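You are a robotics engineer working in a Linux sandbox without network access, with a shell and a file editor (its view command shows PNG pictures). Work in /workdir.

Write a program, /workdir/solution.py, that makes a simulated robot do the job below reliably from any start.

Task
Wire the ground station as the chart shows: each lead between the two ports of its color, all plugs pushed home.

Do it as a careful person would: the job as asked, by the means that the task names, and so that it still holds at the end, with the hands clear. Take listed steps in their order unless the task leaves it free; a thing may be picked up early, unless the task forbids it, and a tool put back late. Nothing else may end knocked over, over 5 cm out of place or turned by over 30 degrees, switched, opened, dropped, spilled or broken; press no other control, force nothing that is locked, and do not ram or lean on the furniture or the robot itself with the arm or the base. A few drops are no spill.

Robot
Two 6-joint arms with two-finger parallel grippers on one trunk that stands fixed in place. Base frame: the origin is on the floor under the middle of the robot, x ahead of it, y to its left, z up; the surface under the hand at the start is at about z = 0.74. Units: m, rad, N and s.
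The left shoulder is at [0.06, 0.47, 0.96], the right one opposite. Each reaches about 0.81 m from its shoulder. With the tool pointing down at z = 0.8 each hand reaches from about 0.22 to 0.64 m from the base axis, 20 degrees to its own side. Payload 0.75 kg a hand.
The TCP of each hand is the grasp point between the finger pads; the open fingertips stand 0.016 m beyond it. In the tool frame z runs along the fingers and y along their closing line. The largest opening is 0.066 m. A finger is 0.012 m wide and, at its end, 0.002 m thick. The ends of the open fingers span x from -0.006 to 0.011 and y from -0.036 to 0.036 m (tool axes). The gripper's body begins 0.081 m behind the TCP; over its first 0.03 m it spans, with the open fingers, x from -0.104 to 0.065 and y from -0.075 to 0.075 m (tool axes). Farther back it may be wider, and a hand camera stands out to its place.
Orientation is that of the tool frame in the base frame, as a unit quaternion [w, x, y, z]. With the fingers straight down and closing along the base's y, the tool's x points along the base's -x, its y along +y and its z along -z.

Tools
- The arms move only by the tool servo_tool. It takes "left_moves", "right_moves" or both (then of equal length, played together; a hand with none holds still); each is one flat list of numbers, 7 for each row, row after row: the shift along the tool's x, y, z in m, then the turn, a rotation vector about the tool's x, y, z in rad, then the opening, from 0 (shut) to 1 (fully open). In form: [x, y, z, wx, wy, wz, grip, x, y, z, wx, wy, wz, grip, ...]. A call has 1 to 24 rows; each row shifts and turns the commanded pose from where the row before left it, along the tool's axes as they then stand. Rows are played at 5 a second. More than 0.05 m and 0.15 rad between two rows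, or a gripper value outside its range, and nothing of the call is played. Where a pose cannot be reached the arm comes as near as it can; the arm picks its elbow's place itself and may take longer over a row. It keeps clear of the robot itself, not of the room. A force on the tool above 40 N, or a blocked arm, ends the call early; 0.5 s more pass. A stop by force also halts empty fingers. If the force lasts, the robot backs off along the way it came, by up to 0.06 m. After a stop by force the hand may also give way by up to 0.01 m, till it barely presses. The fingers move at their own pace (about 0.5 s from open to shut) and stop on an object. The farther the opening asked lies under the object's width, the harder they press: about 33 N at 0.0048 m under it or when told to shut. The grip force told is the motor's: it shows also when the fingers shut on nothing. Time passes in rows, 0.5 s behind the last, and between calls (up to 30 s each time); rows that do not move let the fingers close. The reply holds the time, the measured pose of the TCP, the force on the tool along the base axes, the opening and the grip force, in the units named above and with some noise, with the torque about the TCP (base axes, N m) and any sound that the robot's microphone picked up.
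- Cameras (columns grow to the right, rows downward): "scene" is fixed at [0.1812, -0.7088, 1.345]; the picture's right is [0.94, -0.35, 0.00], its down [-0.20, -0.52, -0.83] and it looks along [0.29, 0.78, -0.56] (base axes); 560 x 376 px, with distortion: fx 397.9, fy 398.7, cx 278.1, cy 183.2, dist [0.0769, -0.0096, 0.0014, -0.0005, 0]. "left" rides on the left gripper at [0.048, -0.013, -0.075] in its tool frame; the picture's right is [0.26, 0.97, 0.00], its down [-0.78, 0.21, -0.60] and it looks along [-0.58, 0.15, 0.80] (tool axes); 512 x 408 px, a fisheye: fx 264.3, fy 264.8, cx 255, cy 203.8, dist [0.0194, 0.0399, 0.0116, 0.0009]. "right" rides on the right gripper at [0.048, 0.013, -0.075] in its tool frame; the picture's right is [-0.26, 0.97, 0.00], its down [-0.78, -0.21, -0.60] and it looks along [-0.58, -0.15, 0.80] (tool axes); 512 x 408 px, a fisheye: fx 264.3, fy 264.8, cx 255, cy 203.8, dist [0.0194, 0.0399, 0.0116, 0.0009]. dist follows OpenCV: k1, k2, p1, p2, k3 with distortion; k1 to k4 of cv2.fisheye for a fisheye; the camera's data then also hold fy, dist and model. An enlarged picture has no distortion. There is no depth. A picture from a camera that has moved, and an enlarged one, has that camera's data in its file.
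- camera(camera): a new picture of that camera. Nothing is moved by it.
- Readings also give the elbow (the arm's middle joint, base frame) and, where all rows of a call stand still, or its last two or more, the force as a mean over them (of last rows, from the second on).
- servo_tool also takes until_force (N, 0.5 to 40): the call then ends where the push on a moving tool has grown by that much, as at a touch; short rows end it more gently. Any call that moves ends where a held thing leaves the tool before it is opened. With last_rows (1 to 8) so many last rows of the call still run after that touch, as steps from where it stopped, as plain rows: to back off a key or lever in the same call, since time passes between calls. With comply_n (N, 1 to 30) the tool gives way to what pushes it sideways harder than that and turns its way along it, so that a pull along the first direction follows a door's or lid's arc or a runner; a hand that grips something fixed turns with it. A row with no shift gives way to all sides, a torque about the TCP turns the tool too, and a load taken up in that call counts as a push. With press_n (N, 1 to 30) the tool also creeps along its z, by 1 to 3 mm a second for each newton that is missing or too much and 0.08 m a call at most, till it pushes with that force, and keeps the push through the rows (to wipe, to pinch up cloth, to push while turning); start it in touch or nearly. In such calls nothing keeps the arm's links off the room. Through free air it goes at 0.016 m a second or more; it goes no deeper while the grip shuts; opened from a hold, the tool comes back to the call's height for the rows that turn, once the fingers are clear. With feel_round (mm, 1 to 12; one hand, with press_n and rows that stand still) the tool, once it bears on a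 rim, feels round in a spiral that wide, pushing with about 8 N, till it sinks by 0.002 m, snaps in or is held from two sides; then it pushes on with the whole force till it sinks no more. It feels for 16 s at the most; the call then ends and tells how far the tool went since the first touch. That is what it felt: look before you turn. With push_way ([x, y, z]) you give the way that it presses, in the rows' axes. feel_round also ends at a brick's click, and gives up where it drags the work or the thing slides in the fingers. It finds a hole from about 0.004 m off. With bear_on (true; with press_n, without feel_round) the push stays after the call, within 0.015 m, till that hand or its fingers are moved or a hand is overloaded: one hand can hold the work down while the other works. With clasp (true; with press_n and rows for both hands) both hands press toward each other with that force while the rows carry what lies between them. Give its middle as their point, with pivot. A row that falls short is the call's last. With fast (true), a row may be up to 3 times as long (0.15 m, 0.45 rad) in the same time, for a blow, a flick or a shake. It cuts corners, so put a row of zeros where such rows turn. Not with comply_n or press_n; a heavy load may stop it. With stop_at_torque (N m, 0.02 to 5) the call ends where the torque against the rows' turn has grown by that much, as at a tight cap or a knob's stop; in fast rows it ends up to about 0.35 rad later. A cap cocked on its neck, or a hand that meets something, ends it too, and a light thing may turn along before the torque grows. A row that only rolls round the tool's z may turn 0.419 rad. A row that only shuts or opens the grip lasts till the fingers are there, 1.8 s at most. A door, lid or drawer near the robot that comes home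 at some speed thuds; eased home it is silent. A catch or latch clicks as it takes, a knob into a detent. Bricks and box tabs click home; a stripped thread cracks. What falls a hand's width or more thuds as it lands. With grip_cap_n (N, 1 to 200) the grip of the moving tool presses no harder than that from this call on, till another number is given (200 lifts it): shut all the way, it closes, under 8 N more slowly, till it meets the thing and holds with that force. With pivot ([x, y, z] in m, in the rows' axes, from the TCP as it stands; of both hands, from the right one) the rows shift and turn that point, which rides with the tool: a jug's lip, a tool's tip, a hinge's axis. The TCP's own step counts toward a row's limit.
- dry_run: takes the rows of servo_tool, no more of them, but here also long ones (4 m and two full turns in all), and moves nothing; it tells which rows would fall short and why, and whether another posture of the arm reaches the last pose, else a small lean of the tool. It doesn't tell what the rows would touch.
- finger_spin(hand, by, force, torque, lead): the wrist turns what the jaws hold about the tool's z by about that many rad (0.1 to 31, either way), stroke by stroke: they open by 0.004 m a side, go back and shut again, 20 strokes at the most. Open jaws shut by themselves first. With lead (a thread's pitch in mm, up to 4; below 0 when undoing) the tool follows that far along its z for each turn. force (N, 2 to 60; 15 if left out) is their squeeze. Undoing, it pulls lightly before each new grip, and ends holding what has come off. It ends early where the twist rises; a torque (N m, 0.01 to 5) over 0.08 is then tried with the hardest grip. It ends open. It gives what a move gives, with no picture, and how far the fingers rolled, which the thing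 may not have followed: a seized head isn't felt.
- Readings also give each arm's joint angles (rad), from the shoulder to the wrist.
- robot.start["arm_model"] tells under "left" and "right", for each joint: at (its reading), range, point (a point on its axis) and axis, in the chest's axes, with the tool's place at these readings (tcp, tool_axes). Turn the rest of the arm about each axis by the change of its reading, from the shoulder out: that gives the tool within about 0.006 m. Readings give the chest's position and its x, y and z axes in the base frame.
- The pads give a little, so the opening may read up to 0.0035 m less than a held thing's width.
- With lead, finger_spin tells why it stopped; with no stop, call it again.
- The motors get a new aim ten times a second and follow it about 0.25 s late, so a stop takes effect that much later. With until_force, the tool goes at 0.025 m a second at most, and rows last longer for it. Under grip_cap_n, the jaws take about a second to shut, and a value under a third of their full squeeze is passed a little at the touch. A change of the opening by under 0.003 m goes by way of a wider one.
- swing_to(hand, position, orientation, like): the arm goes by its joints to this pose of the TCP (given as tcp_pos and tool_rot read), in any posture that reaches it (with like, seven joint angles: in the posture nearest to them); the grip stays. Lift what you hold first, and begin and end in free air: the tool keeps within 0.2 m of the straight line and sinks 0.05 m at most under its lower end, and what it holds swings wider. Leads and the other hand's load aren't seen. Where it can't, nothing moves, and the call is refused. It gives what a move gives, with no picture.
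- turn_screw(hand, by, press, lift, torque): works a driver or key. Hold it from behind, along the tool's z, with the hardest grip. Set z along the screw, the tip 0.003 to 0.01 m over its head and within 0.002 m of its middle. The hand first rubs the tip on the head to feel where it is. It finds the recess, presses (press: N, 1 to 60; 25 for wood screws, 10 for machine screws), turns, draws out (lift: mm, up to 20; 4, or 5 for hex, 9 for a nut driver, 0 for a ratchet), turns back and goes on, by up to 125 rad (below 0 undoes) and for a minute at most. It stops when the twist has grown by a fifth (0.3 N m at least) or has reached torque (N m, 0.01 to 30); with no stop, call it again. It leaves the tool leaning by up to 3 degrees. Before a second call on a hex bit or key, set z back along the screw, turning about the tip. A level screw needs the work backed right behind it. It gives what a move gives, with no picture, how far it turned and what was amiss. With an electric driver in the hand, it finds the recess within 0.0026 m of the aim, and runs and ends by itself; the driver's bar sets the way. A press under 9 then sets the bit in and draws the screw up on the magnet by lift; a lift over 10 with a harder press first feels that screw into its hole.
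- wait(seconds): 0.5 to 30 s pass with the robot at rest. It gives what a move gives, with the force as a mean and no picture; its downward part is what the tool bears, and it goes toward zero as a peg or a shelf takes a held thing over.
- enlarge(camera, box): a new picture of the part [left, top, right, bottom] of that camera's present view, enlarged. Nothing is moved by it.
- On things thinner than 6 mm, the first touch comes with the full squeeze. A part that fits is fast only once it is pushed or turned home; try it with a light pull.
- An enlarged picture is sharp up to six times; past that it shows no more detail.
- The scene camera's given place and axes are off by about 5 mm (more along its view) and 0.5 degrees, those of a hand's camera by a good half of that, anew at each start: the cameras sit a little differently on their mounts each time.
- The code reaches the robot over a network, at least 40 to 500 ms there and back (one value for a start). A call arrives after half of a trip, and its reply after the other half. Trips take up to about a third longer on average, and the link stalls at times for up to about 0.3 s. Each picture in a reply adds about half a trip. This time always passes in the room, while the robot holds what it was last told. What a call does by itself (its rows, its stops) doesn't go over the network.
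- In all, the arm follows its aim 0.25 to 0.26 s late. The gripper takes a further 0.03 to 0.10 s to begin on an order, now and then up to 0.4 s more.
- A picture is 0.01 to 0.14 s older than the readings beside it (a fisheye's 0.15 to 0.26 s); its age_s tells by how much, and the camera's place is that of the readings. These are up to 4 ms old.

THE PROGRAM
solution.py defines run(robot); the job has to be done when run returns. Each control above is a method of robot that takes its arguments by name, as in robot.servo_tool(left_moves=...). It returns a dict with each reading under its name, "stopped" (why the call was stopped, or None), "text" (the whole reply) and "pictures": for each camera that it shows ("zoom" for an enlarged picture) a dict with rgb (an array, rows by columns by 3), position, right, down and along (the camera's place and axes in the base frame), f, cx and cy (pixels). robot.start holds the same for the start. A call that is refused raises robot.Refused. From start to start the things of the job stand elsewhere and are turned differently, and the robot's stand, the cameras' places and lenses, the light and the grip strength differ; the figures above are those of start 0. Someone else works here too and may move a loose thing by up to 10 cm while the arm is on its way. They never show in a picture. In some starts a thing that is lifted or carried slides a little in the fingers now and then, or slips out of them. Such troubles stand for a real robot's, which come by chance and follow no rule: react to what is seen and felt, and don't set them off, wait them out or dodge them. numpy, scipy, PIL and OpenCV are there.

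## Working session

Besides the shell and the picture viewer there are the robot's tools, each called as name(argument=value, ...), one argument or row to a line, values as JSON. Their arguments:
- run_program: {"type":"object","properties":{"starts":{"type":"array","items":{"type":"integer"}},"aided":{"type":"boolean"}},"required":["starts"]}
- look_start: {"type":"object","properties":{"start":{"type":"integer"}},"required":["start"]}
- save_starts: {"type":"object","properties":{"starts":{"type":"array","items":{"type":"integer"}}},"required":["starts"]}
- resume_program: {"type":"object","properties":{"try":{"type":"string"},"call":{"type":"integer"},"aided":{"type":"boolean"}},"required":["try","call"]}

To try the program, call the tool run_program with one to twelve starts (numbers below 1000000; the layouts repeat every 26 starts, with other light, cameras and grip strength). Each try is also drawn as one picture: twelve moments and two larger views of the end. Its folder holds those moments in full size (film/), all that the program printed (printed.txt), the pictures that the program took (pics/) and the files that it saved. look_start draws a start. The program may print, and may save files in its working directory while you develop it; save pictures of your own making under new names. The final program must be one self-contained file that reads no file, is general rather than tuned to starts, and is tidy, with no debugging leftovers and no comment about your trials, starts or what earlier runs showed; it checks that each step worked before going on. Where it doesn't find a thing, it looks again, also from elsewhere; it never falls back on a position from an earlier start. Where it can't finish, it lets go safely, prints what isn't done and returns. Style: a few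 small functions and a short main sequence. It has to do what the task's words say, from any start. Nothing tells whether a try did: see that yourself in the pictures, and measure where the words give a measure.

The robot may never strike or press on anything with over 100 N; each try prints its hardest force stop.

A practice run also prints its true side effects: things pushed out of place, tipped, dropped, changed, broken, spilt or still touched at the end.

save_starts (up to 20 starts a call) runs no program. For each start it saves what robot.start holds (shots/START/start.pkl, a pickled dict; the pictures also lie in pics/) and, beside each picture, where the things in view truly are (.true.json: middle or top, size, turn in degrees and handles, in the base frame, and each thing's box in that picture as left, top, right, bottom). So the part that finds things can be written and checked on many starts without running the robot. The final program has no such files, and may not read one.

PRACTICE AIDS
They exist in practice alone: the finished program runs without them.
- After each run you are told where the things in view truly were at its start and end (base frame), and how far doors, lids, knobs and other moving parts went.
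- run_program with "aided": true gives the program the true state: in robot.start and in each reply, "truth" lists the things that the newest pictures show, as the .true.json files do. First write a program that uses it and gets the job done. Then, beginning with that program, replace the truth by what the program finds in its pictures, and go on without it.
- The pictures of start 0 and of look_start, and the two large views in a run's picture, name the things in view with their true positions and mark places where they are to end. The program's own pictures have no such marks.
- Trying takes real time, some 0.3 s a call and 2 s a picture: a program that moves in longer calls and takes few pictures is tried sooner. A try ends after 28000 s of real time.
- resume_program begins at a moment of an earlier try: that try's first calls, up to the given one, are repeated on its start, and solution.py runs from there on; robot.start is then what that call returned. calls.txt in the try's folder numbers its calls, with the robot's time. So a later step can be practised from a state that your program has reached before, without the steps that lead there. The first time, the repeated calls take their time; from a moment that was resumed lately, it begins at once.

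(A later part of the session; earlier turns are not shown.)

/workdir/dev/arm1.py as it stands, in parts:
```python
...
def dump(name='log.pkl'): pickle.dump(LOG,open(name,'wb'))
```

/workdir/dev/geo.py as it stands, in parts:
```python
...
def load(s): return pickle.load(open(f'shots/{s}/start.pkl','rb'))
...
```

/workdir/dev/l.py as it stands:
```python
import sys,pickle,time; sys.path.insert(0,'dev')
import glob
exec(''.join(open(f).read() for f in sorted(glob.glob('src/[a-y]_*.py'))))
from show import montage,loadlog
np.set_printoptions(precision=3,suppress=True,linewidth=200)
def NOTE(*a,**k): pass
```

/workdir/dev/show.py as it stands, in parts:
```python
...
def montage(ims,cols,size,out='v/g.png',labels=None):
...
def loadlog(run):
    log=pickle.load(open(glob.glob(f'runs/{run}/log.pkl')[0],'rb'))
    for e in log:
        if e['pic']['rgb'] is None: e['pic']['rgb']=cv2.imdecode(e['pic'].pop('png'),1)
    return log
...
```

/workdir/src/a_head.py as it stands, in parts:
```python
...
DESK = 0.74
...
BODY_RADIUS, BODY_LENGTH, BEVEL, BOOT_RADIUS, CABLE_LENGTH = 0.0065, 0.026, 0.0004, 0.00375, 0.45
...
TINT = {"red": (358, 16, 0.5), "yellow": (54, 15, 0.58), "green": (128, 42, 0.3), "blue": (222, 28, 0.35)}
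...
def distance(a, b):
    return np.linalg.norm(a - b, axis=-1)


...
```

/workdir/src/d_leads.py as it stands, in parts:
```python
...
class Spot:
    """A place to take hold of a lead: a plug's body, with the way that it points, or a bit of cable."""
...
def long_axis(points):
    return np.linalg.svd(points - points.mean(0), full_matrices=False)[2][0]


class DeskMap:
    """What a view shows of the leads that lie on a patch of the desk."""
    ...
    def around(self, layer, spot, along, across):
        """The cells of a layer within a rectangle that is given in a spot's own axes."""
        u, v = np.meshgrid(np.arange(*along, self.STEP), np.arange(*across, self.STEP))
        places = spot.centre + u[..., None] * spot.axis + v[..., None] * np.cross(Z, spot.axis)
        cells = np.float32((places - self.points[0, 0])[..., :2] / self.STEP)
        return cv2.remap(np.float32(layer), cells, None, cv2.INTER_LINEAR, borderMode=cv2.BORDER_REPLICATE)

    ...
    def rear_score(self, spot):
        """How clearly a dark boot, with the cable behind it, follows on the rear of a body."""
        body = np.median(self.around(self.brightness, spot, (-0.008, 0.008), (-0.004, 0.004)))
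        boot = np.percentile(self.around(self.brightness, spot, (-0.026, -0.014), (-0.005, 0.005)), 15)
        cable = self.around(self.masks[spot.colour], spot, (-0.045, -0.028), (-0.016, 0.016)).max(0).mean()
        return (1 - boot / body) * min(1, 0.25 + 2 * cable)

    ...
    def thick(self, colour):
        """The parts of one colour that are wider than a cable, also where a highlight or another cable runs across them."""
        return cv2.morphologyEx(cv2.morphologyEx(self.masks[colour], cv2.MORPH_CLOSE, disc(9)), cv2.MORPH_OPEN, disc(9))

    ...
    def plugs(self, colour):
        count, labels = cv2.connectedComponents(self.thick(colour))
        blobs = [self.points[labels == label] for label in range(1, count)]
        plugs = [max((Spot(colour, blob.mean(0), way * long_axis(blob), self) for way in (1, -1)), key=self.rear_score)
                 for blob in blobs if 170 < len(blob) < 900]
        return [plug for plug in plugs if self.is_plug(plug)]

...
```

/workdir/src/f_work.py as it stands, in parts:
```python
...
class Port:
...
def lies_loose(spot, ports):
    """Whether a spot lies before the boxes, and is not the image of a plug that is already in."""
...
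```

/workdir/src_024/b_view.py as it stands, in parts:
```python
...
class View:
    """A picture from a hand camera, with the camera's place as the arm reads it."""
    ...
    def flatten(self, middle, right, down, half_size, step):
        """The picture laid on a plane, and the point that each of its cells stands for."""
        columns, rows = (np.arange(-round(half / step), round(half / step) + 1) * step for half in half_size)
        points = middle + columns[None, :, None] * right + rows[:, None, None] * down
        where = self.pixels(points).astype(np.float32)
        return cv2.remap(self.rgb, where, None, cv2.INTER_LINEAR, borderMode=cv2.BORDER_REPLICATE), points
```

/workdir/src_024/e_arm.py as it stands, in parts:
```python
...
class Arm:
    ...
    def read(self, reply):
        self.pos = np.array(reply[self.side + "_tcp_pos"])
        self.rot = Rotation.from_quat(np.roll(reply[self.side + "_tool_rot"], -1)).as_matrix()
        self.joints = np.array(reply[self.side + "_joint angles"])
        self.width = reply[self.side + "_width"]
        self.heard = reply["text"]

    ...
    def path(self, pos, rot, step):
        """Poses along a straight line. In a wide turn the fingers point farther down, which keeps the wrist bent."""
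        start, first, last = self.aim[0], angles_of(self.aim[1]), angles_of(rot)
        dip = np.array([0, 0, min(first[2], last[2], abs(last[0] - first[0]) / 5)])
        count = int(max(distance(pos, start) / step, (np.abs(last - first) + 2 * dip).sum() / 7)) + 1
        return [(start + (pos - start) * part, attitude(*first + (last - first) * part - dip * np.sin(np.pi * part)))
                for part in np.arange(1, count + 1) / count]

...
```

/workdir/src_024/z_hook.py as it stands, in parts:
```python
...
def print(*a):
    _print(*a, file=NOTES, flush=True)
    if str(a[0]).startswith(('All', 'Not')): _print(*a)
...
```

View /workdir/v/g1.png

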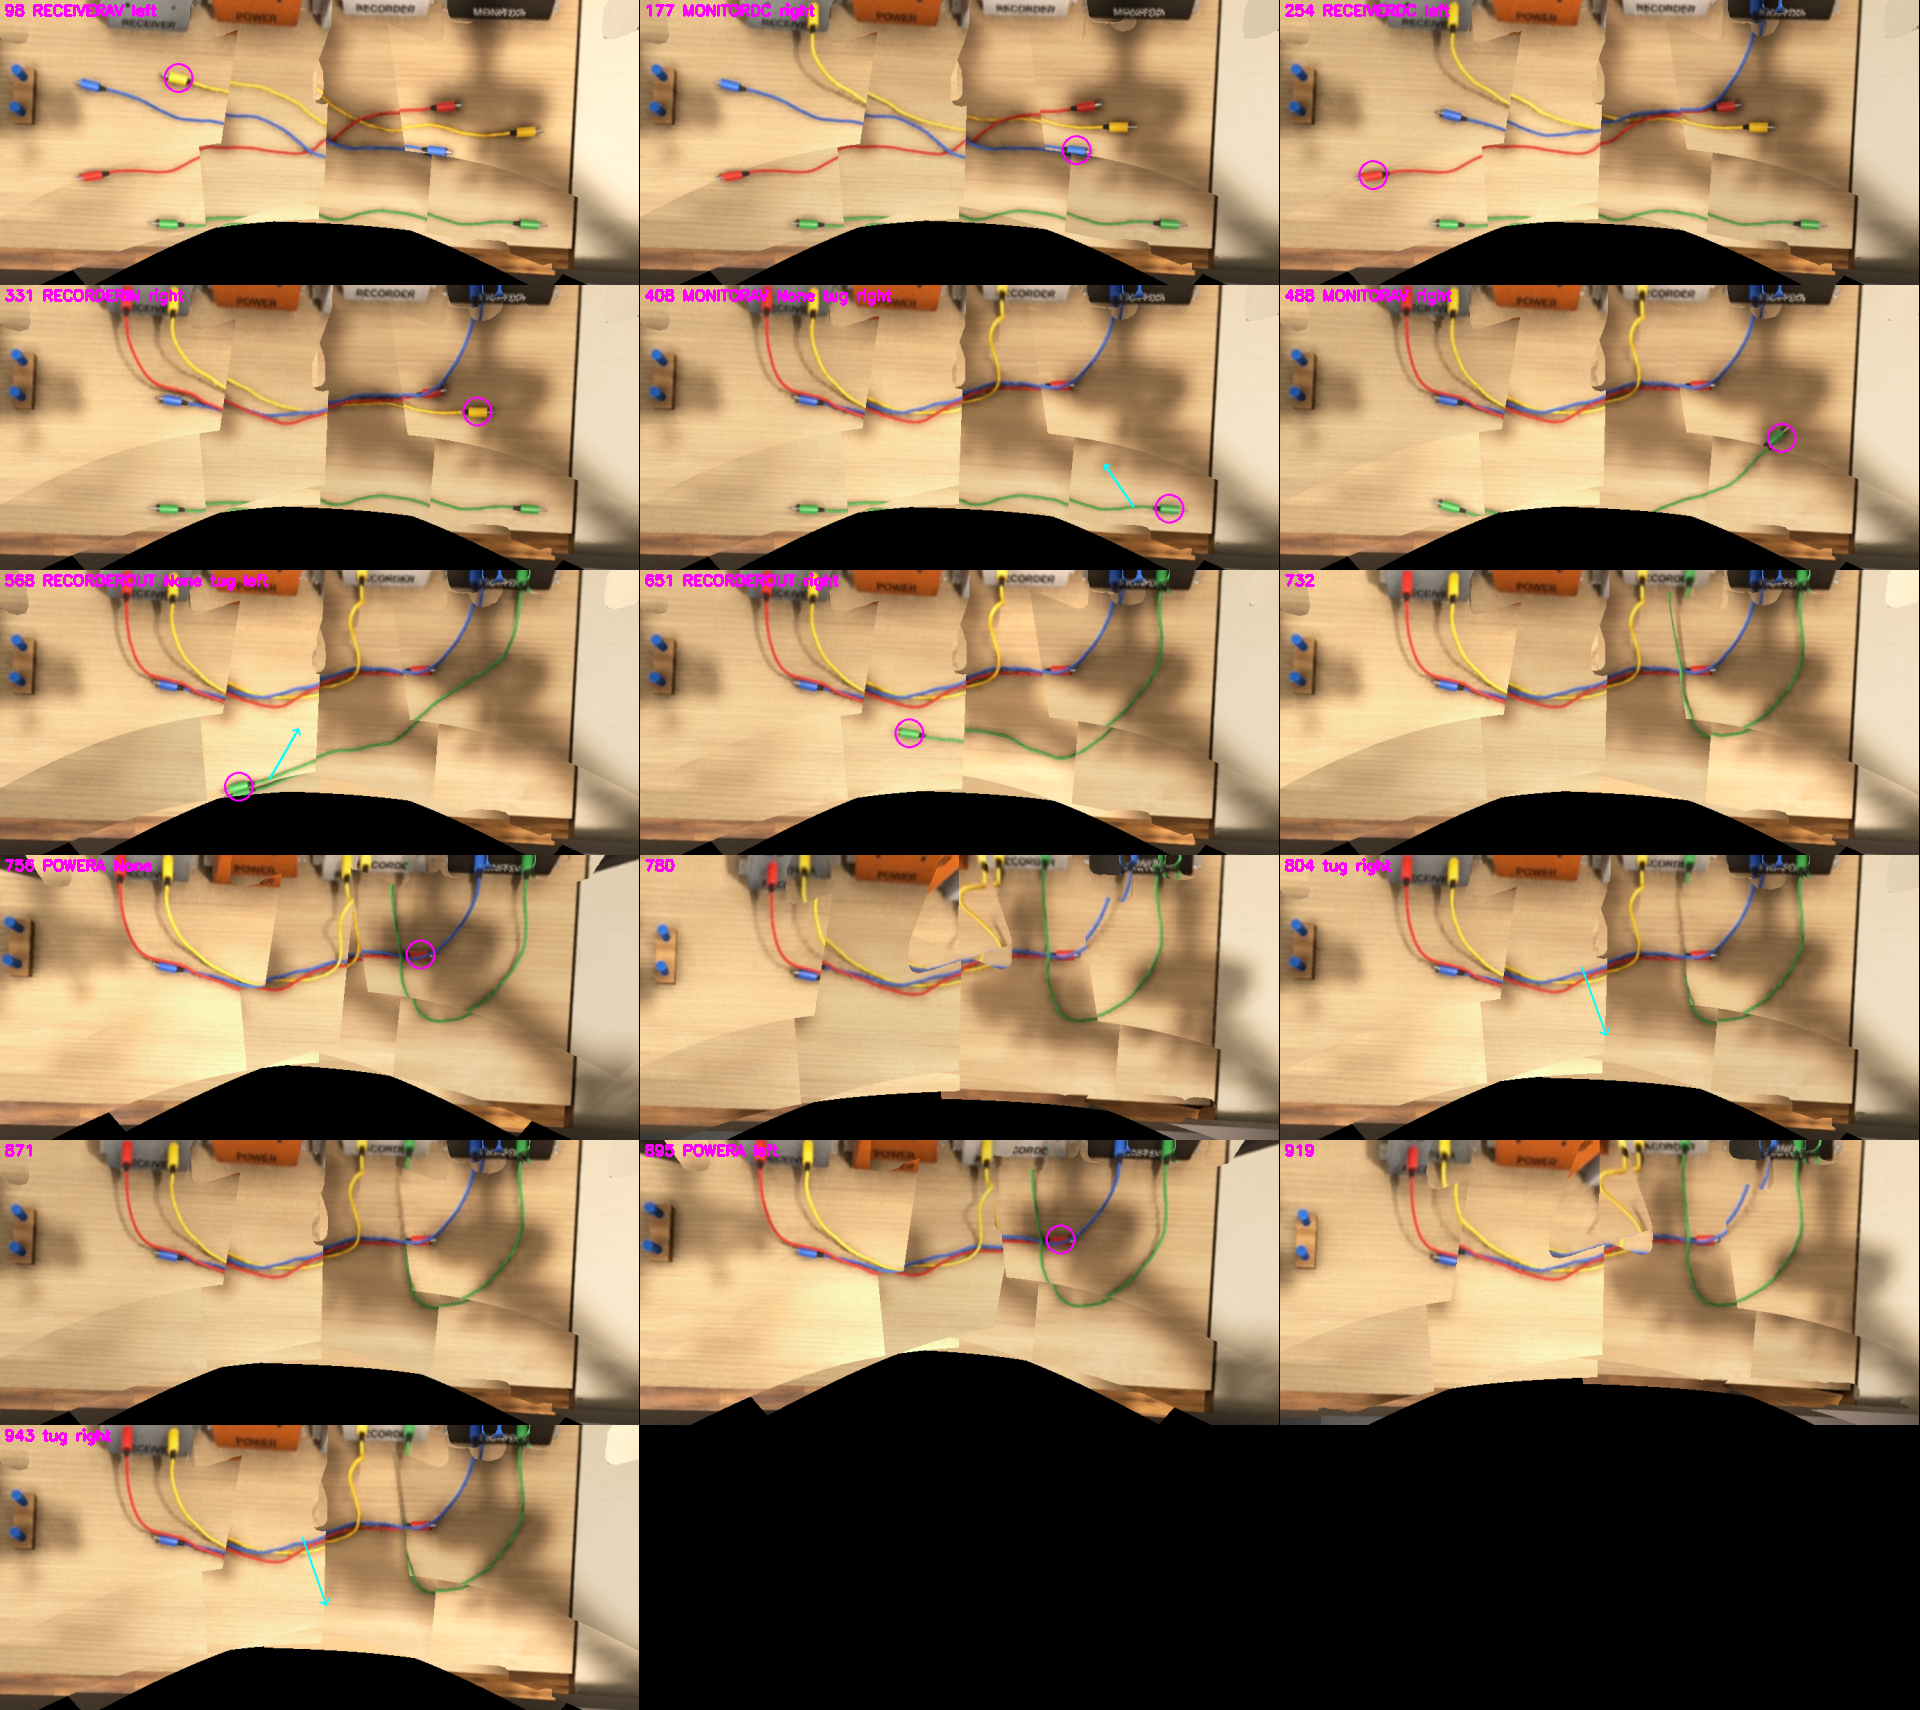

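View /workdir/v/g.png

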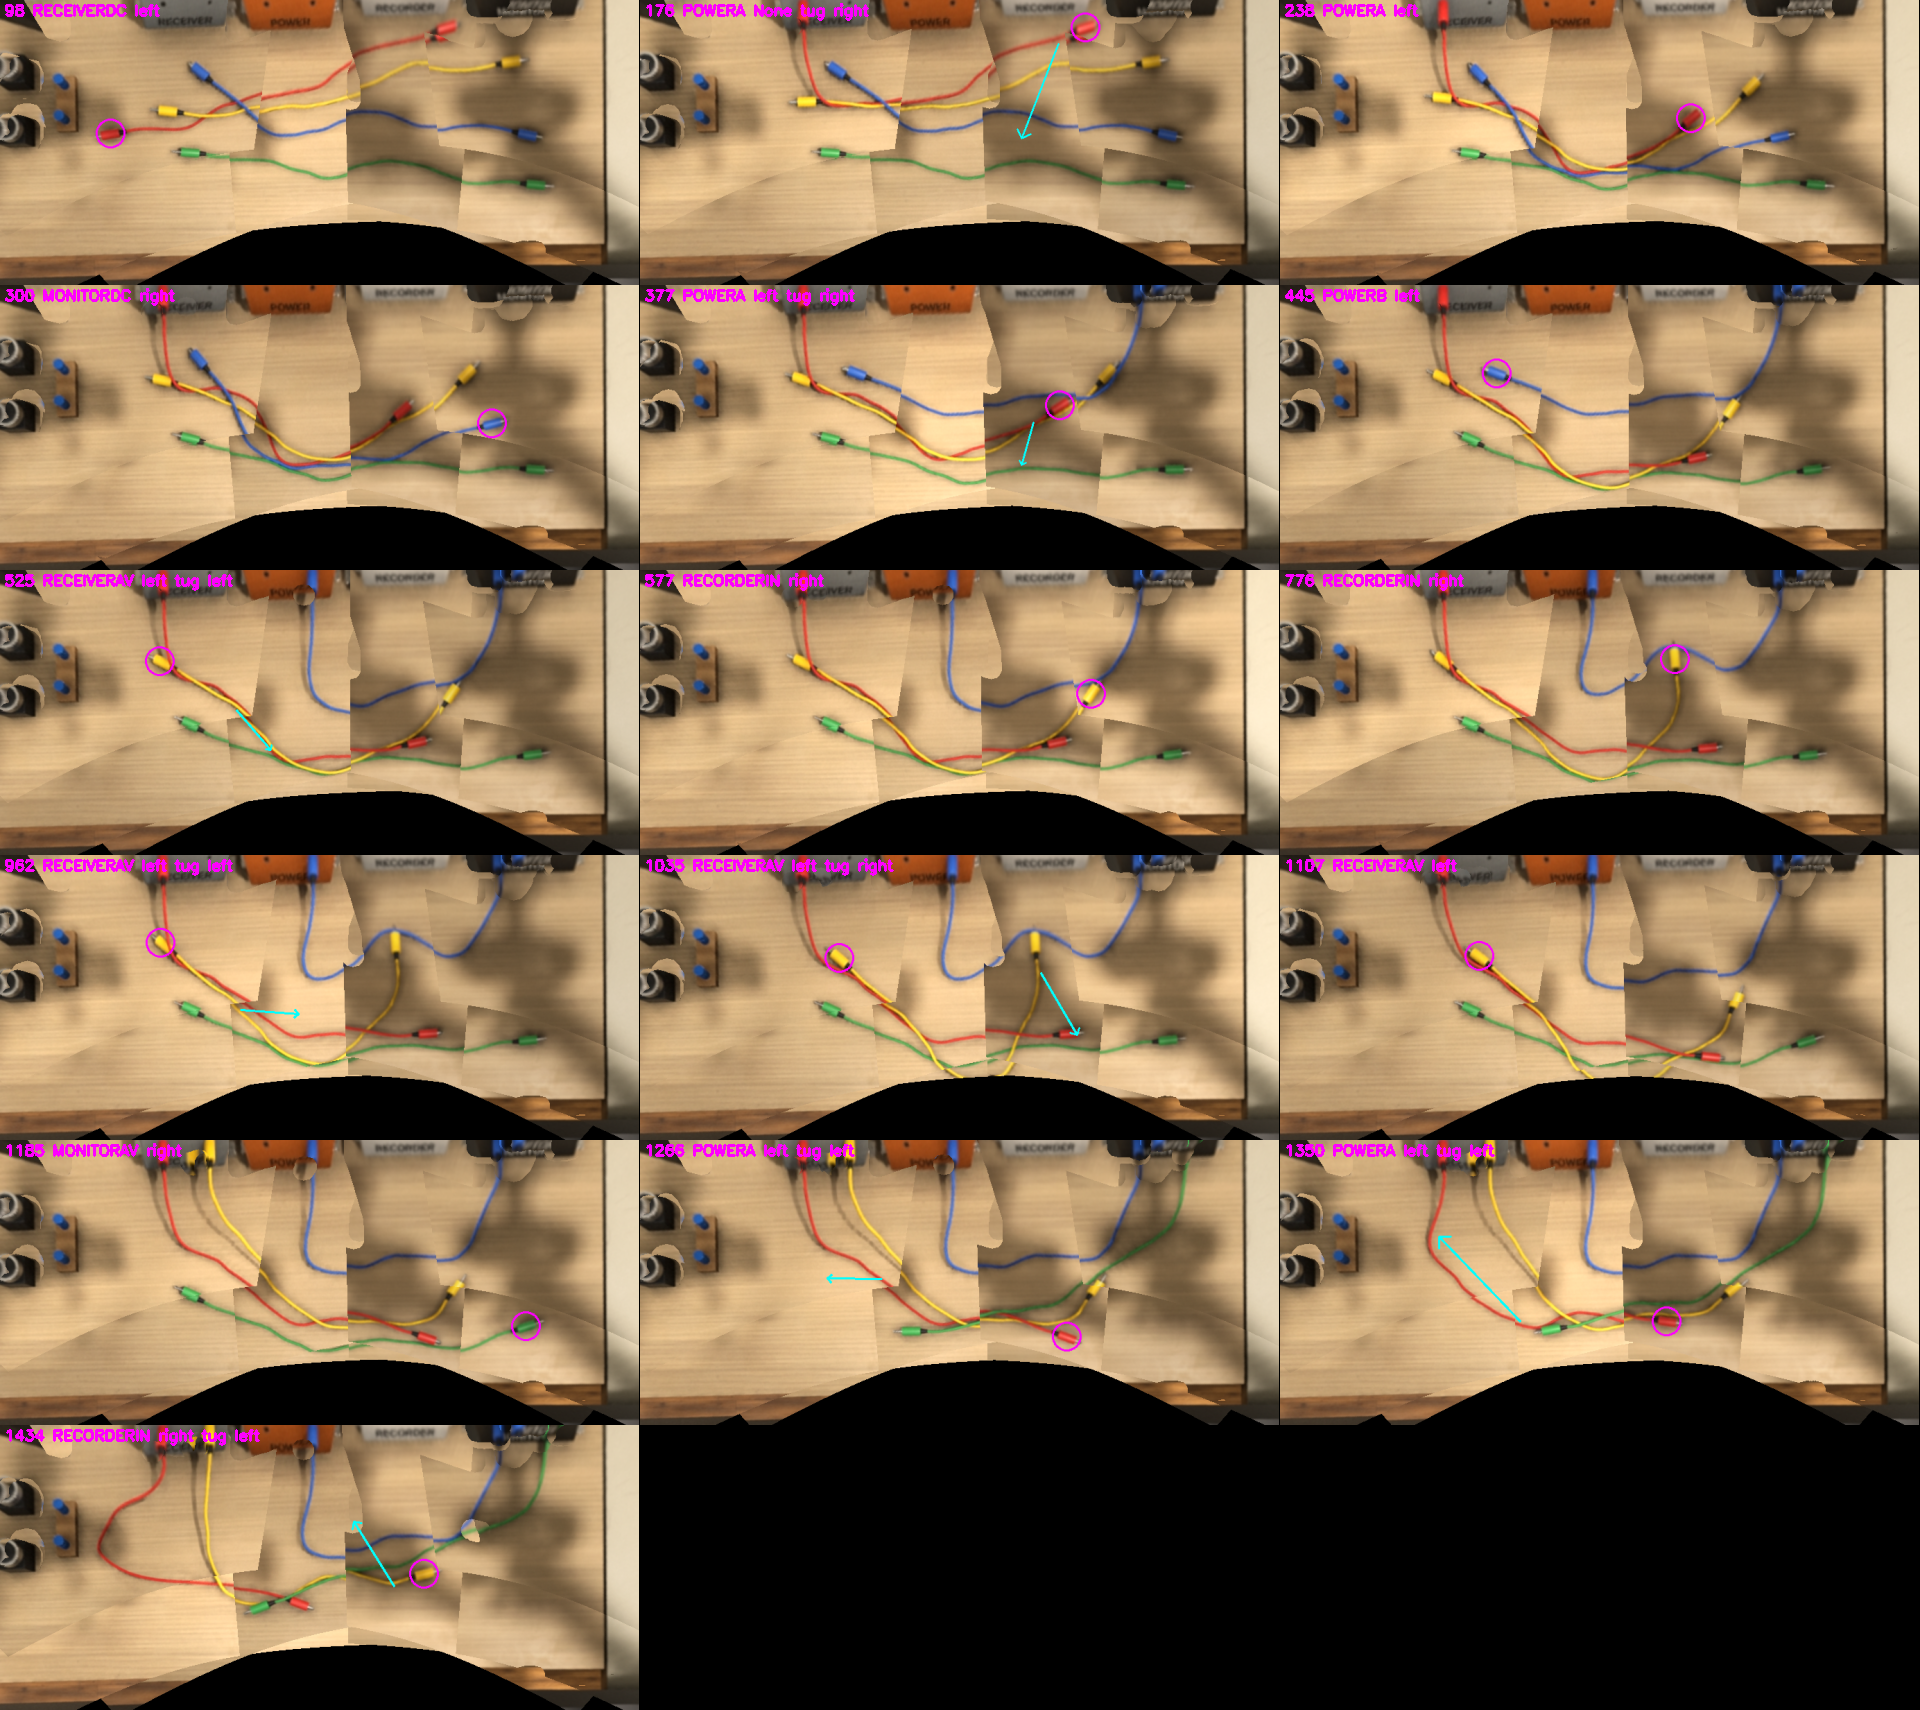

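```bash
cd /workdir && nproc && cat > dev/y3.py <<'E'
# round-level detection study on logged look_over views: misses and false positives
exec(open('dev/l.py').read())
import os
from multiprocessing import Pool
def rounds(run):
    L=[e for e in loadlog(run) if e['tag']=='look_over' and e['truth']]
    for i in range(0,len(L)-5,6): yield L[i:i+6]
def truth_of(G):
    T={}
    for e in G:
        for t in e['truth']:
            if t['name'].endswith(' plug'): T[(t['name'].split()[0],tuple(np.round(t['centre'],2)))]=t
    out=[]
    for (c,_),t in T.items():
        p=np.array(t['centre'])
        if all(c!=c2 or distance(p,p2)>0.02 for c2,p2,_ in out): out.append((c,p,t))
    return out
def work(run):
    res=[]; last=[]
    for G in rounds(run):
        T=truth_of(G); key=sorted((c,*np.round(p,2)) for c,p,_ in T)
        if key==last: continue
        last=key
        D=[DeskMap(View(e['pic'],e['balance'],e['shift']),np.array([0.36,e['pos'][1]]),(0.21,0.24)) for e in G]
        ports=[Port('','',c,np.array([0.53,p[1],0.78]),filled=True) for c,p,_ in T if p[2]>0.775 and p[0]>0.51] or [Port('','','x',np.array([0.53,0,0.78]))]
        F=[pl for d in D for c in TINT for pl in d.plugs(c) if lies_loose(pl,ports)]
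        for c,p,t in T:
            if p[2]<0.757 and p[2]>0.7:
                n=[pl for pl in F if pl.colour==c and distance(pl.centre[:2],p[:2])<0.05]
                crop=None
                if not n:
                    d=min(D,key=lambda d:distance(d.view.place[:2]+(0.1,0),p[:2]))
                    crop=(d.view.flatten(np.r_[p[:2],0.7465],-Y,-X,(0.07,0.06),0.0005)[0]*255).clip(0,255).astype(np.uint8)
                res.append(('miss' if not n else 'hit',run,G[-1]['call'],c,p,crop,len(n)))
        for pl in F:
            if not any(c==pl.colour and distance(pl.centre[:2],p[:2])<0.05 for c,p,_ in T):
                crop=(pl.seen_in.view.flatten(pl.centre,-Y,-X,(0.07,0.06),0.0005)[0]*255).clip(0,255).astype(np.uint8)
                res.append(('false',run,G[-1]['call'],pl.colour,pl.centre,crop,0))
    return res
if __name__=='__main__':
    runs=[os.path.basename(r) for p in sys.argv[1:] for r in sorted(glob.glob(f'runs/{p}*'))]
    with Pool(2) as p: R=sum(p.map(work,runs,1),[])
    import collections; print(collections.Counter(r[0] for r in R), collections.Counter(r[6] for r in R if r[0]=='hit'))
    pickle.dump(R,open('v/det.pkl','wb'))
    B=[r for r in R if r[0]!='hit']
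    for r in B: print(r[:5])
    B=B[:60]
    montage([r[5] for r in B],10,190,labels=[f'{r[0][0]} {r[1][1:3]}/{r[1][9:]}:{r[2]} {r[3][0]}' for r in B])
E
time python3 dev/y3.py 025 024
```

```text
2
Counter({'hit': 1363, 'miss': 36, 'false': 3}) Counter({2: 776, 3: 441, 1: 95, 4: 49, 6: 2})
('miss', '025_start10', 153, 'red', array([0.458, 0.056, 0.746]))
('miss', '025_start10', 231, 'red', array([0.458, 0.056, 0.746]))
('miss', '025_start10', 384, 'blue', array([ 0.313, -0.104,  0.746]))
('miss', '025_start25', 331, 'red', array([ 0.396, -0.099,  0.746]))
('miss', '025_start25', 408, 'red', array([ 0.406, -0.082,  0.746]))
('miss', '025_start25', 408, 'blue', array([0.401, 0.257, 0.746]))
('miss', '025_start25', 488, 'red', array([ 0.406, -0.082,  0.746]))
('miss', '025_start25', 488, 'blue', array([0.401, 0.257, 0.746]))
('miss', '025_start25', 568, 'red', array([ 0.406, -0.082,  0.746]))
('miss', '025_start25', 568, 'blue', array([0.401, 0.257, 0.746]))
('miss', '025_start25', 651, 'red', array([ 0.406, -0.082,  0.746]))
('miss', '025_start25', 651, 'blue', array([0.401, 0.257, 0.746]))
('miss', '025_start25', 732, 'red', array([ 0.406, -0.082,  0.746]))
('miss', '025_start25', 732, 'blue', array([0.401, 0.257, 0.746]))
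('miss', '025_start49', 794, 'blue', array([0.432, 0.154, 0.747]))
('miss', '025_start49', 1522, 'green', array([0.322, 0.154, 0.746]))
('miss', '025_start7', 426, 'red', array([0.402, 0.187, 0.747]))
('false', '025_start7', 1430, 'yellow', array([ 0.467, -0.017,  0.746]))
('miss', '024_start26', 290, 'yellow', array([0.418, 0.244, 0.746]))
('miss', '024_start31', 466, 'yellow', array([0.337, 0.207, 0.746]))
('miss', '024_start35', 594, 'green', array([0.284, 0.254, 0.746]))
('miss', '024_start45', 181, 'red', array([ 0.389, -0.057,  0.746]))
('miss', '024_start45', 181, 'blue', array([ 0.332, -0.212,  0.746]))
('miss', '024_start45', 181, 'yellow', array([ 0.43 , -0.165,  0.746]))
('miss', '024_start45', 181, 'green', array([ 0.378, -0.233,  0.746]))
('miss', '024_start45', 438, 'red', array([0.419, 0.312, 0.746]))
('miss', '024_start45', 492, 'red', array([0.484, 0.432, 0.746]))
('miss', '024_start45', 569, 'red', array([0.402, 0.335, 0.746]))
('miss', '024_start45', 817, 'green', array([0.26 , 0.252, 0.746]))
('miss', '024_start45', 899, 'blue', array([0.297, 0.275, 0.746]))
('miss', '024_start45', 979, 'yellow', array([0.33 , 0.362, 0.746]))
('miss', '024_start45', 1061, 'blue', array([0.312, 0.196, 0.746]))
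('miss', '024_start48', 459, 'yellow', array([0.459, 0.316, 0.746]))
('miss', '024_start48', 615, 'yellow', array([0.409, 0.336, 0.746]))
('miss', '024_start48', 1280, 'red', array([0.492, 0.238, 0.754]))
('miss', '024_start49', 844, 'green', array([ 0.231, -0.112,  0.746]))
('false', '024_start49', 934, 'yellow', array([ 0.391, -0.026,  0.746]))
('miss', '024_start74', 753, 'yellow', array([0.412, 0.335, 0.747]))
('false', '024_start74', 1271, 'yellow', array([0.422, 0.009, 0.746]))
real	2m11.365s
user	3m41.115s
sys	0m13.808s
```

View /workdir/v/g.png

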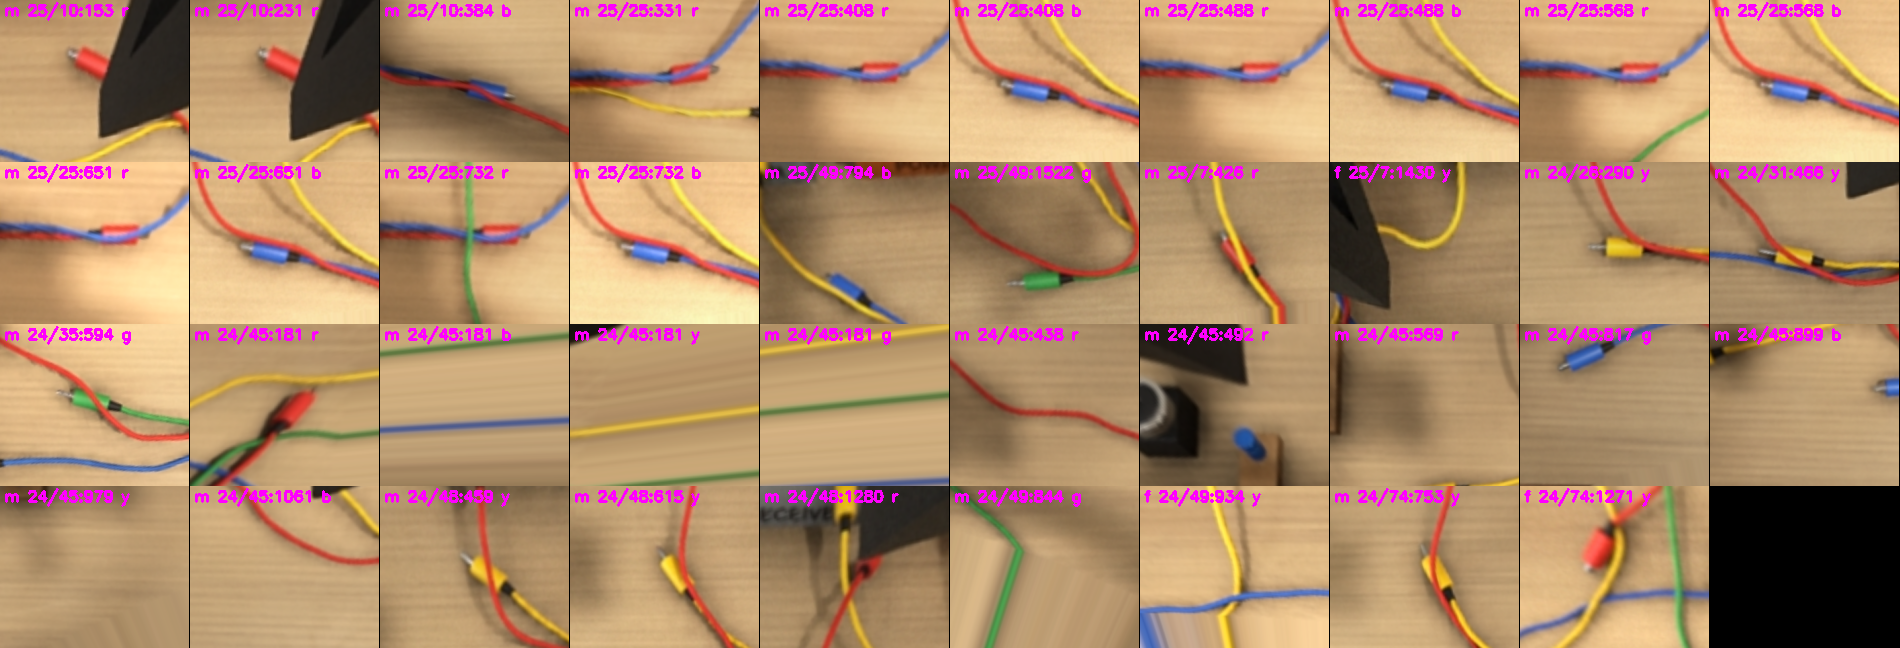

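```bash
cd /workdir && cat > dev/y4.py <<'E'
exec(open('dev/y3.py').read().split("def work")[0])
# cache: per round, the pictures and truth, for quick detector trials
def work(run):
    res=[]; last=[]
    L=[e for e in loadlog(run) if e['tag']=='look_over' and e['truth']]
    groups=[]
    for e in L:
        if groups and e['call']-groups[-1][-1]['call']<8 and len(groups[-1])<6: groups[-1].append(e)
        else: groups.append([e])
    for G in groups:
        if len(G)<6: continue
        T=truth_of(G); key=sorted((c,*np.round(p,2)) for c,p,_ in T)
        if key==last: continue
        last=key
        out=[]
        for e in G:
            d=DeskMap(View(e['pic'],e['balance'],e['shift']),np.array([0.36,e['pos'][1]]),(0.21,0.24))
            rgb=(d.view.flatten(np.r_[0.36,e['pos'][1],DESK+BODY_RADIUS],X,Y,(0.21,0.24),0.001)[0]*200).clip(0,255).astype(np.uint8)
            out.append(dict(masks=np.packbits(np.array([d.masks[c] for c in TINT]),axis=0),rgb=cv2.imencode('.png',rgb)[1],y=e['pos'][1],place=d.view.place))
        res.append((run,G[-1]['call'],out,[(c,p) for c,p,_ in T]))
    return res
if __name__=='__main__':
    runs=[os.path.basename(r) for p in sys.argv[1:] for r in sorted(glob.glob(f'runs/{p}*'))]
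    with Pool(2) as p: R=sum(p.map(work,runs,1),[])
    pickle.dump(R,open('v/rounds.pkl','wb')); print(len(R))
E
cat > dev/y5.py <<'E'
exec(open('dev/l.py').read())
from multiprocessing import Pool
import collections
class V: pass
def mk(o):
    d=DeskMap.__new__(DeskMap); d.view=V(); d.view.place=o['place']
    M=np.unpackbits(o['masks'],axis=0)[:4]; d.masks=dict(zip(TINT,M)); d.others={c:M.sum(0).astype(np.uint8)-m for c,m in d.masks.items()}
    d.rgb=cv2.imdecode(o['rgb'],1); d.brightness=np.float32(d.rgb.max(2))/200
    d.points=np.r_[0.36,o['y'],DESK+BODY_RADIUS]+(np.arange(-210,211)*0.001)[None,:,None]*X+(np.arange(-240,241)*0.001)[:,None,None]*Y
    return d
def crop(d,p):
    c=((p-d.points[0,0])[:2]/0.001); im=cv2.getRectSubPix(d.rgb,(120,120),(float(c[0]),float(c[1])))
    return cv2.resize(np.ascontiguousarray(im.transpose(1,0,2)[::-1,::-1]),(240,240),interpolation=cv2.INTER_CUBIC)
def diag(d,c,p):
    count,labels=cv2.connectedComponents(d.thick(c)); s=''
    for l in range(1,count):
        b=d.points[labels==l]
        if distance(b.mean(0)[:2],p[:2])<0.05:
            sp=max((Spot(c,b.mean(0),w*long_axis(b),d) for w in (1,-1)),key=d.rear_score)
            body=np.median(d.around(d.brightness,sp,(-0.008,0.008),(-0.004,0.004))); boot=np.percentile(d.around(d.brightness,sp,(-0.026,-0.014),(-0.005,0.005)),15)
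            W=[np.median(d.around(d.masks[c],sp,al,(-0.012,0.012)).sum(0)) for al in ((-0.044,-0.028),(-0.008,0.008),(0.02,0.04))]
            s+=f' [n={len(b)} dark={1-boot/body:.2f} rs={d.rear_score(sp):.2f} w={np.round(W,1)}]'
    return s
def work(r):
    run,call,O,T=r; D=[mk(o) for o in O]; res=[]
    ports=[Port('','',c,np.array([0.53,p[1],0.78]),filled=True) for c,p in T if p[2]>0.775 and p[0]>0.51] or [Port('','','x',np.array([0.53,0,0.78]))]
    free={c for c in TINT if sum(q.colour==c for q in ports)<2}
    F=[pl for d in D for c in free for pl in d.plugs(c) if lies_loose(pl,ports)]
    for c,p in T:
        if 0.7<p[2]<0.757:
            n=[pl for pl in F if pl.colour==c and distance(pl.centre[:2],p[:2])<0.05]
            if n: res.append(('hit',len(n)))
            else:
                d=min(D,key=lambda d:distance(d.view.place[:2]+(0.1,0),p[:2]))
                res.append(('miss',run,call,c,p,crop(d,p),''.join(diag(d,c,p) for d in D)))
    for pl in F:
        if not any(c==pl.colour and distance(pl.centre[:2],p[:2])<0.05 for c,p in T):
            res.append(('false',run,call,pl.colour,pl.centre,crop(pl.seen_in,pl.centre),diag(pl.seen_in,pl.colour,pl.centre)))
    return res
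if __name__=='__main__':
    R=pickle.load(open('v/rounds.pkl','rb'))
    with Pool(2) as p: R=sum(p.map(work,R,8),[])
    print(collections.Counter(r[0] for r in R), sum(r[1] for r in R if r[0]=='hit'))
    B=[r for r in R if r[0]!='hit']
    for r in B: print(r[0],r[1][1:3],r[1][9:],*r[2:5],r[6])
    B=B[:60]
    montage([r[5] for r in B],10,190,labels=[f'{r[0][0]} {r[1][1:3]}/{r[1][9:]}:{r[2]} {r[3][0]}' for r in B])
E
time python3 dev/y4.py 022 024 025; time python3 dev/y5.py
```

```text
443
Counter({'hit': 2012, 'miss': 31}) 4700
miss 22 37 1012 blue [0.319 0.133 0.746] 
miss 22 37 1095 blue [0.319 0.133 0.746] 
miss 22 45 450 yellow [0.333 0.35  0.746]  [n=129 dark=0.46 rs=0.12 w=[0.  9.7 0. ]] [n=285 dark=0.80 rs=0.80 w=[5.2 6.7 0. ]]
miss 22 48 203 yellow [0.439 0.264 0.746]  [n=490 dark=0.82 rs=0.21 w=[ 0. 18.  0.]] [n=484 dark=0.84 rs=0.21 w=[ 0. 17.  0.]] [n=422 dark=0.82 rs=0.21 w=[ 0.  15.6  0. ]]
miss 22 49 1513 green [ 0.244 -0.136  0.746] 
miss 22 49 1610 green [ 0.244 -0.136  0.746]  [n=159 dark=0.67 rs=0.67 w=[2.1 9.2 0. ]]
miss 24 26 290 yellow [0.418 0.244 0.746]  [n=379 dark=0.68 rs=0.17 w=[ 0.  15.8  0. ]] [n=339 dark=0.65 rs=0.16 w=[ 0.  14.8  0. ]] [n=220 dark=0.62 rs=0.15 w=[ 0.  12.4  0. ]]
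miss 24 31 466 yellow [0.337 0.207 0.746]  [n=135 dark=0.30 rs=0.07 w=[0. 9. 0.]]
miss 24 35 594 green [0.284 0.254 0.746]  [n=115 dark=0.27 rs=0.27 w=[2.  8.9 0. ]] [n=78 dark=-0.05 rs=-0.01 w=[0.  8.  1.6]]
miss 24 48 459 yellow [0.459 0.316 0.746]  [n=113 dark=0.39 rs=0.28 w=[0. 8. 0.]] [n=73 dark=0.33 rs=0.08 w=[0.  8.2 0. ]] [n=135 dark=0.35 rs=0.35 w=[0.  9.2 0. ]]
miss 24 48 615 yellow [0.409 0.336 0.746]  [n=204 dark=0.58 rs=0.15 w=[ 0.  10.2  0. ]] [n=201 dark=0.53 rs=0.13 w=[ 0.  10.8  0. ]]
miss 24 48 1280 red [0.492 0.238 0.754]  [n=334 dark=0.07 rs=0.07 w=[ 4.9 14.3  0. ]] [n=249 dark=0.53 rs=0.13 w=[ 0.  12.8  3.2]] [n=422 dark=0.35 rs=0.35 w=[ 3.2 17.4  0. ]]
miss 24 49 844 green [ 0.231 -0.112  0.746] 
miss 24 74 753 yellow [0.412 0.335 0.747]  [n=97 dark=0.28 rs=0.28 w=[4.3 8.  0. ]] [n=228 dark=0.37 rs=0.37 w=[0.  7.9 0. ]] [n=137 dark=0.73 rs=0.73 w=[3.2 9.2 0. ]]
miss 25 10 153 red [0.458 0.056 0.746]  [n=404 dark=0.81 rs=0.20 w=[ 0.  16.5  0. ]]
miss 25 10 231 red [0.458 0.056 0.746]  [n=432 dark=0.82 rs=0.20 w=[ 0.  16.6  0. ]] [n=96 dark=0.51 rs=0.13 w=[0.  7.7 0. ]]
miss 25 10 384 blue [ 0.313 -0.104  0.746]  [n=90 dark=-0.25 rs=-0.06 w=[0.  4.7 0. ]] [n=57 dark=0.07 rs=0.02 w=[0. 8. 0.]] [n=91 dark=0.04 rs=0.01 w=[0.  6.1 0. ]]
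miss 25 25 331 red [ 0.396 -0.099  0.746]  [n=272 dark=0.38 rs=0.38 w=[2.  7.4 0. ]] [n=120 dark=0.65 rs=0.16 w=[0.  9.3 0. ]] [n=265 dark=0.18 rs=0.18 w=[3.  8.4 0. ]] [n=221 dark=0.11 rs=0.11 w=[4. 8. 0.]]
miss 25 25 408 red [ 0.406 -0.082  0.746]  [n=183 dark=0.32 rs=0.08 w=[0.  7.1 0. ]] [n=131 dark=-0.16 rs=-0.04 w=[0.  8.9 0. ]]
miss 25 25 408 blue [0.401 0.257 0.746]  [n=257 dark=0.70 rs=0.22 w=[ 0.  10.9  0. ]] [n=251 dark=0.70 rs=0.17 w=[ 0.  10.2  0. ]] [n=237 dark=0.77 rs=0.19 w=[0.  9.7 0. ]]
miss 25 25 488 red [ 0.406 -0.082  0.746]  [n=169 dark=0.14 rs=0.04 w=[0.  7.2 0. ]] [n=98 dark=-0.15 rs=-0.04 w=[0. 7. 0.]]
miss 25 25 488 blue [0.401 0.257 0.746]  [n=262 dark=0.70 rs=0.21 w=[ 0.  11.2  0. ]] [n=245 dark=0.71 rs=0.18 w=[ 0.  10.2  0. ]] [n=244 dark=0.78 rs=0.19 w=[ 0.  10.2  0. ]]
miss 25 25 568 red [ 0.406 -0.082  0.746]  [n=183 dark=0.25 rs=0.06 w=[0. 7. 0.]] [n=137 dark=-0.15 rs=-0.04 w=[0.  8.3 0. ]]
miss 25 25 568 blue [0.401 0.257 0.746]  [n=266 dark=0.71 rs=0.18 w=[ 0.  11.2  0. ]] [n=241 dark=0.72 rs=0.18 w=[ 0.  10.2  0. ]] [n=231 dark=0.76 rs=0.19 w=[ 0.  10.1  0. ]]
miss 25 25 651 red [ 0.406 -0.082  0.746]  [n=155 dark=0.08 rs=0.02 w=[0.  8.1 0. ]] [n=113 dark=-0.17 rs=-0.04 w=[0.  7.1 0. ]]
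miss 25 25 651 blue [0.401 0.257 0.746]  [n=260 dark=0.71 rs=0.18 w=[ 0.  10.8  0. ]] [n=238 dark=0.71 rs=0.23 w=[ 0.  10.2  0. ]] [n=241 dark=0.77 rs=0.19 w=[ 0.  10.2  0. ]]
miss 25 25 732 red [ 0.406 -0.082  0.746]  [n=169 dark=0.16 rs=0.04 w=[0.  7.1 0. ]] [n=118 dark=-0.16 rs=-0.04 w=[0.  8.5 0. ]]
miss 25 25 732 blue [0.401 0.257 0.746]  [n=270 dark=0.71 rs=0.20 w=[ 0.  11.1  0. ]] [n=243 dark=0.70 rs=0.19 w=[ 0.  10.3  0. ]] [n=242 dark=0.78 rs=0.22 w=[0.  9.4 0. ]]
miss 25 49 794 blue [0.432 0.154 0.747]  [n=131 dark=0.40 rs=0.40 w=[2.2 8.8 0. ]]
miss 25 49 1522 green [0.322 0.154 0.746]  [n=359 dark=0.68 rs=0.24 w=[ 0.  13.1  0. ]] [n=325 dark=0.71 rs=0.34 w=[ 0. 13.  0.]] [n=190 dark=0.43 rs=0.11 w=[ 0.  11.6  0. ]]
miss 25 7 426 red [0.402 0.187 0.747]  [n=89 dark=0.09 rs=0.02 w=[0.  5.1 3.2]]
real	4m12.246s
user	6m58.603s
sys	0m19.425s

real	0m57.526s
user	1m40.528s
sys	0m2.054s
```

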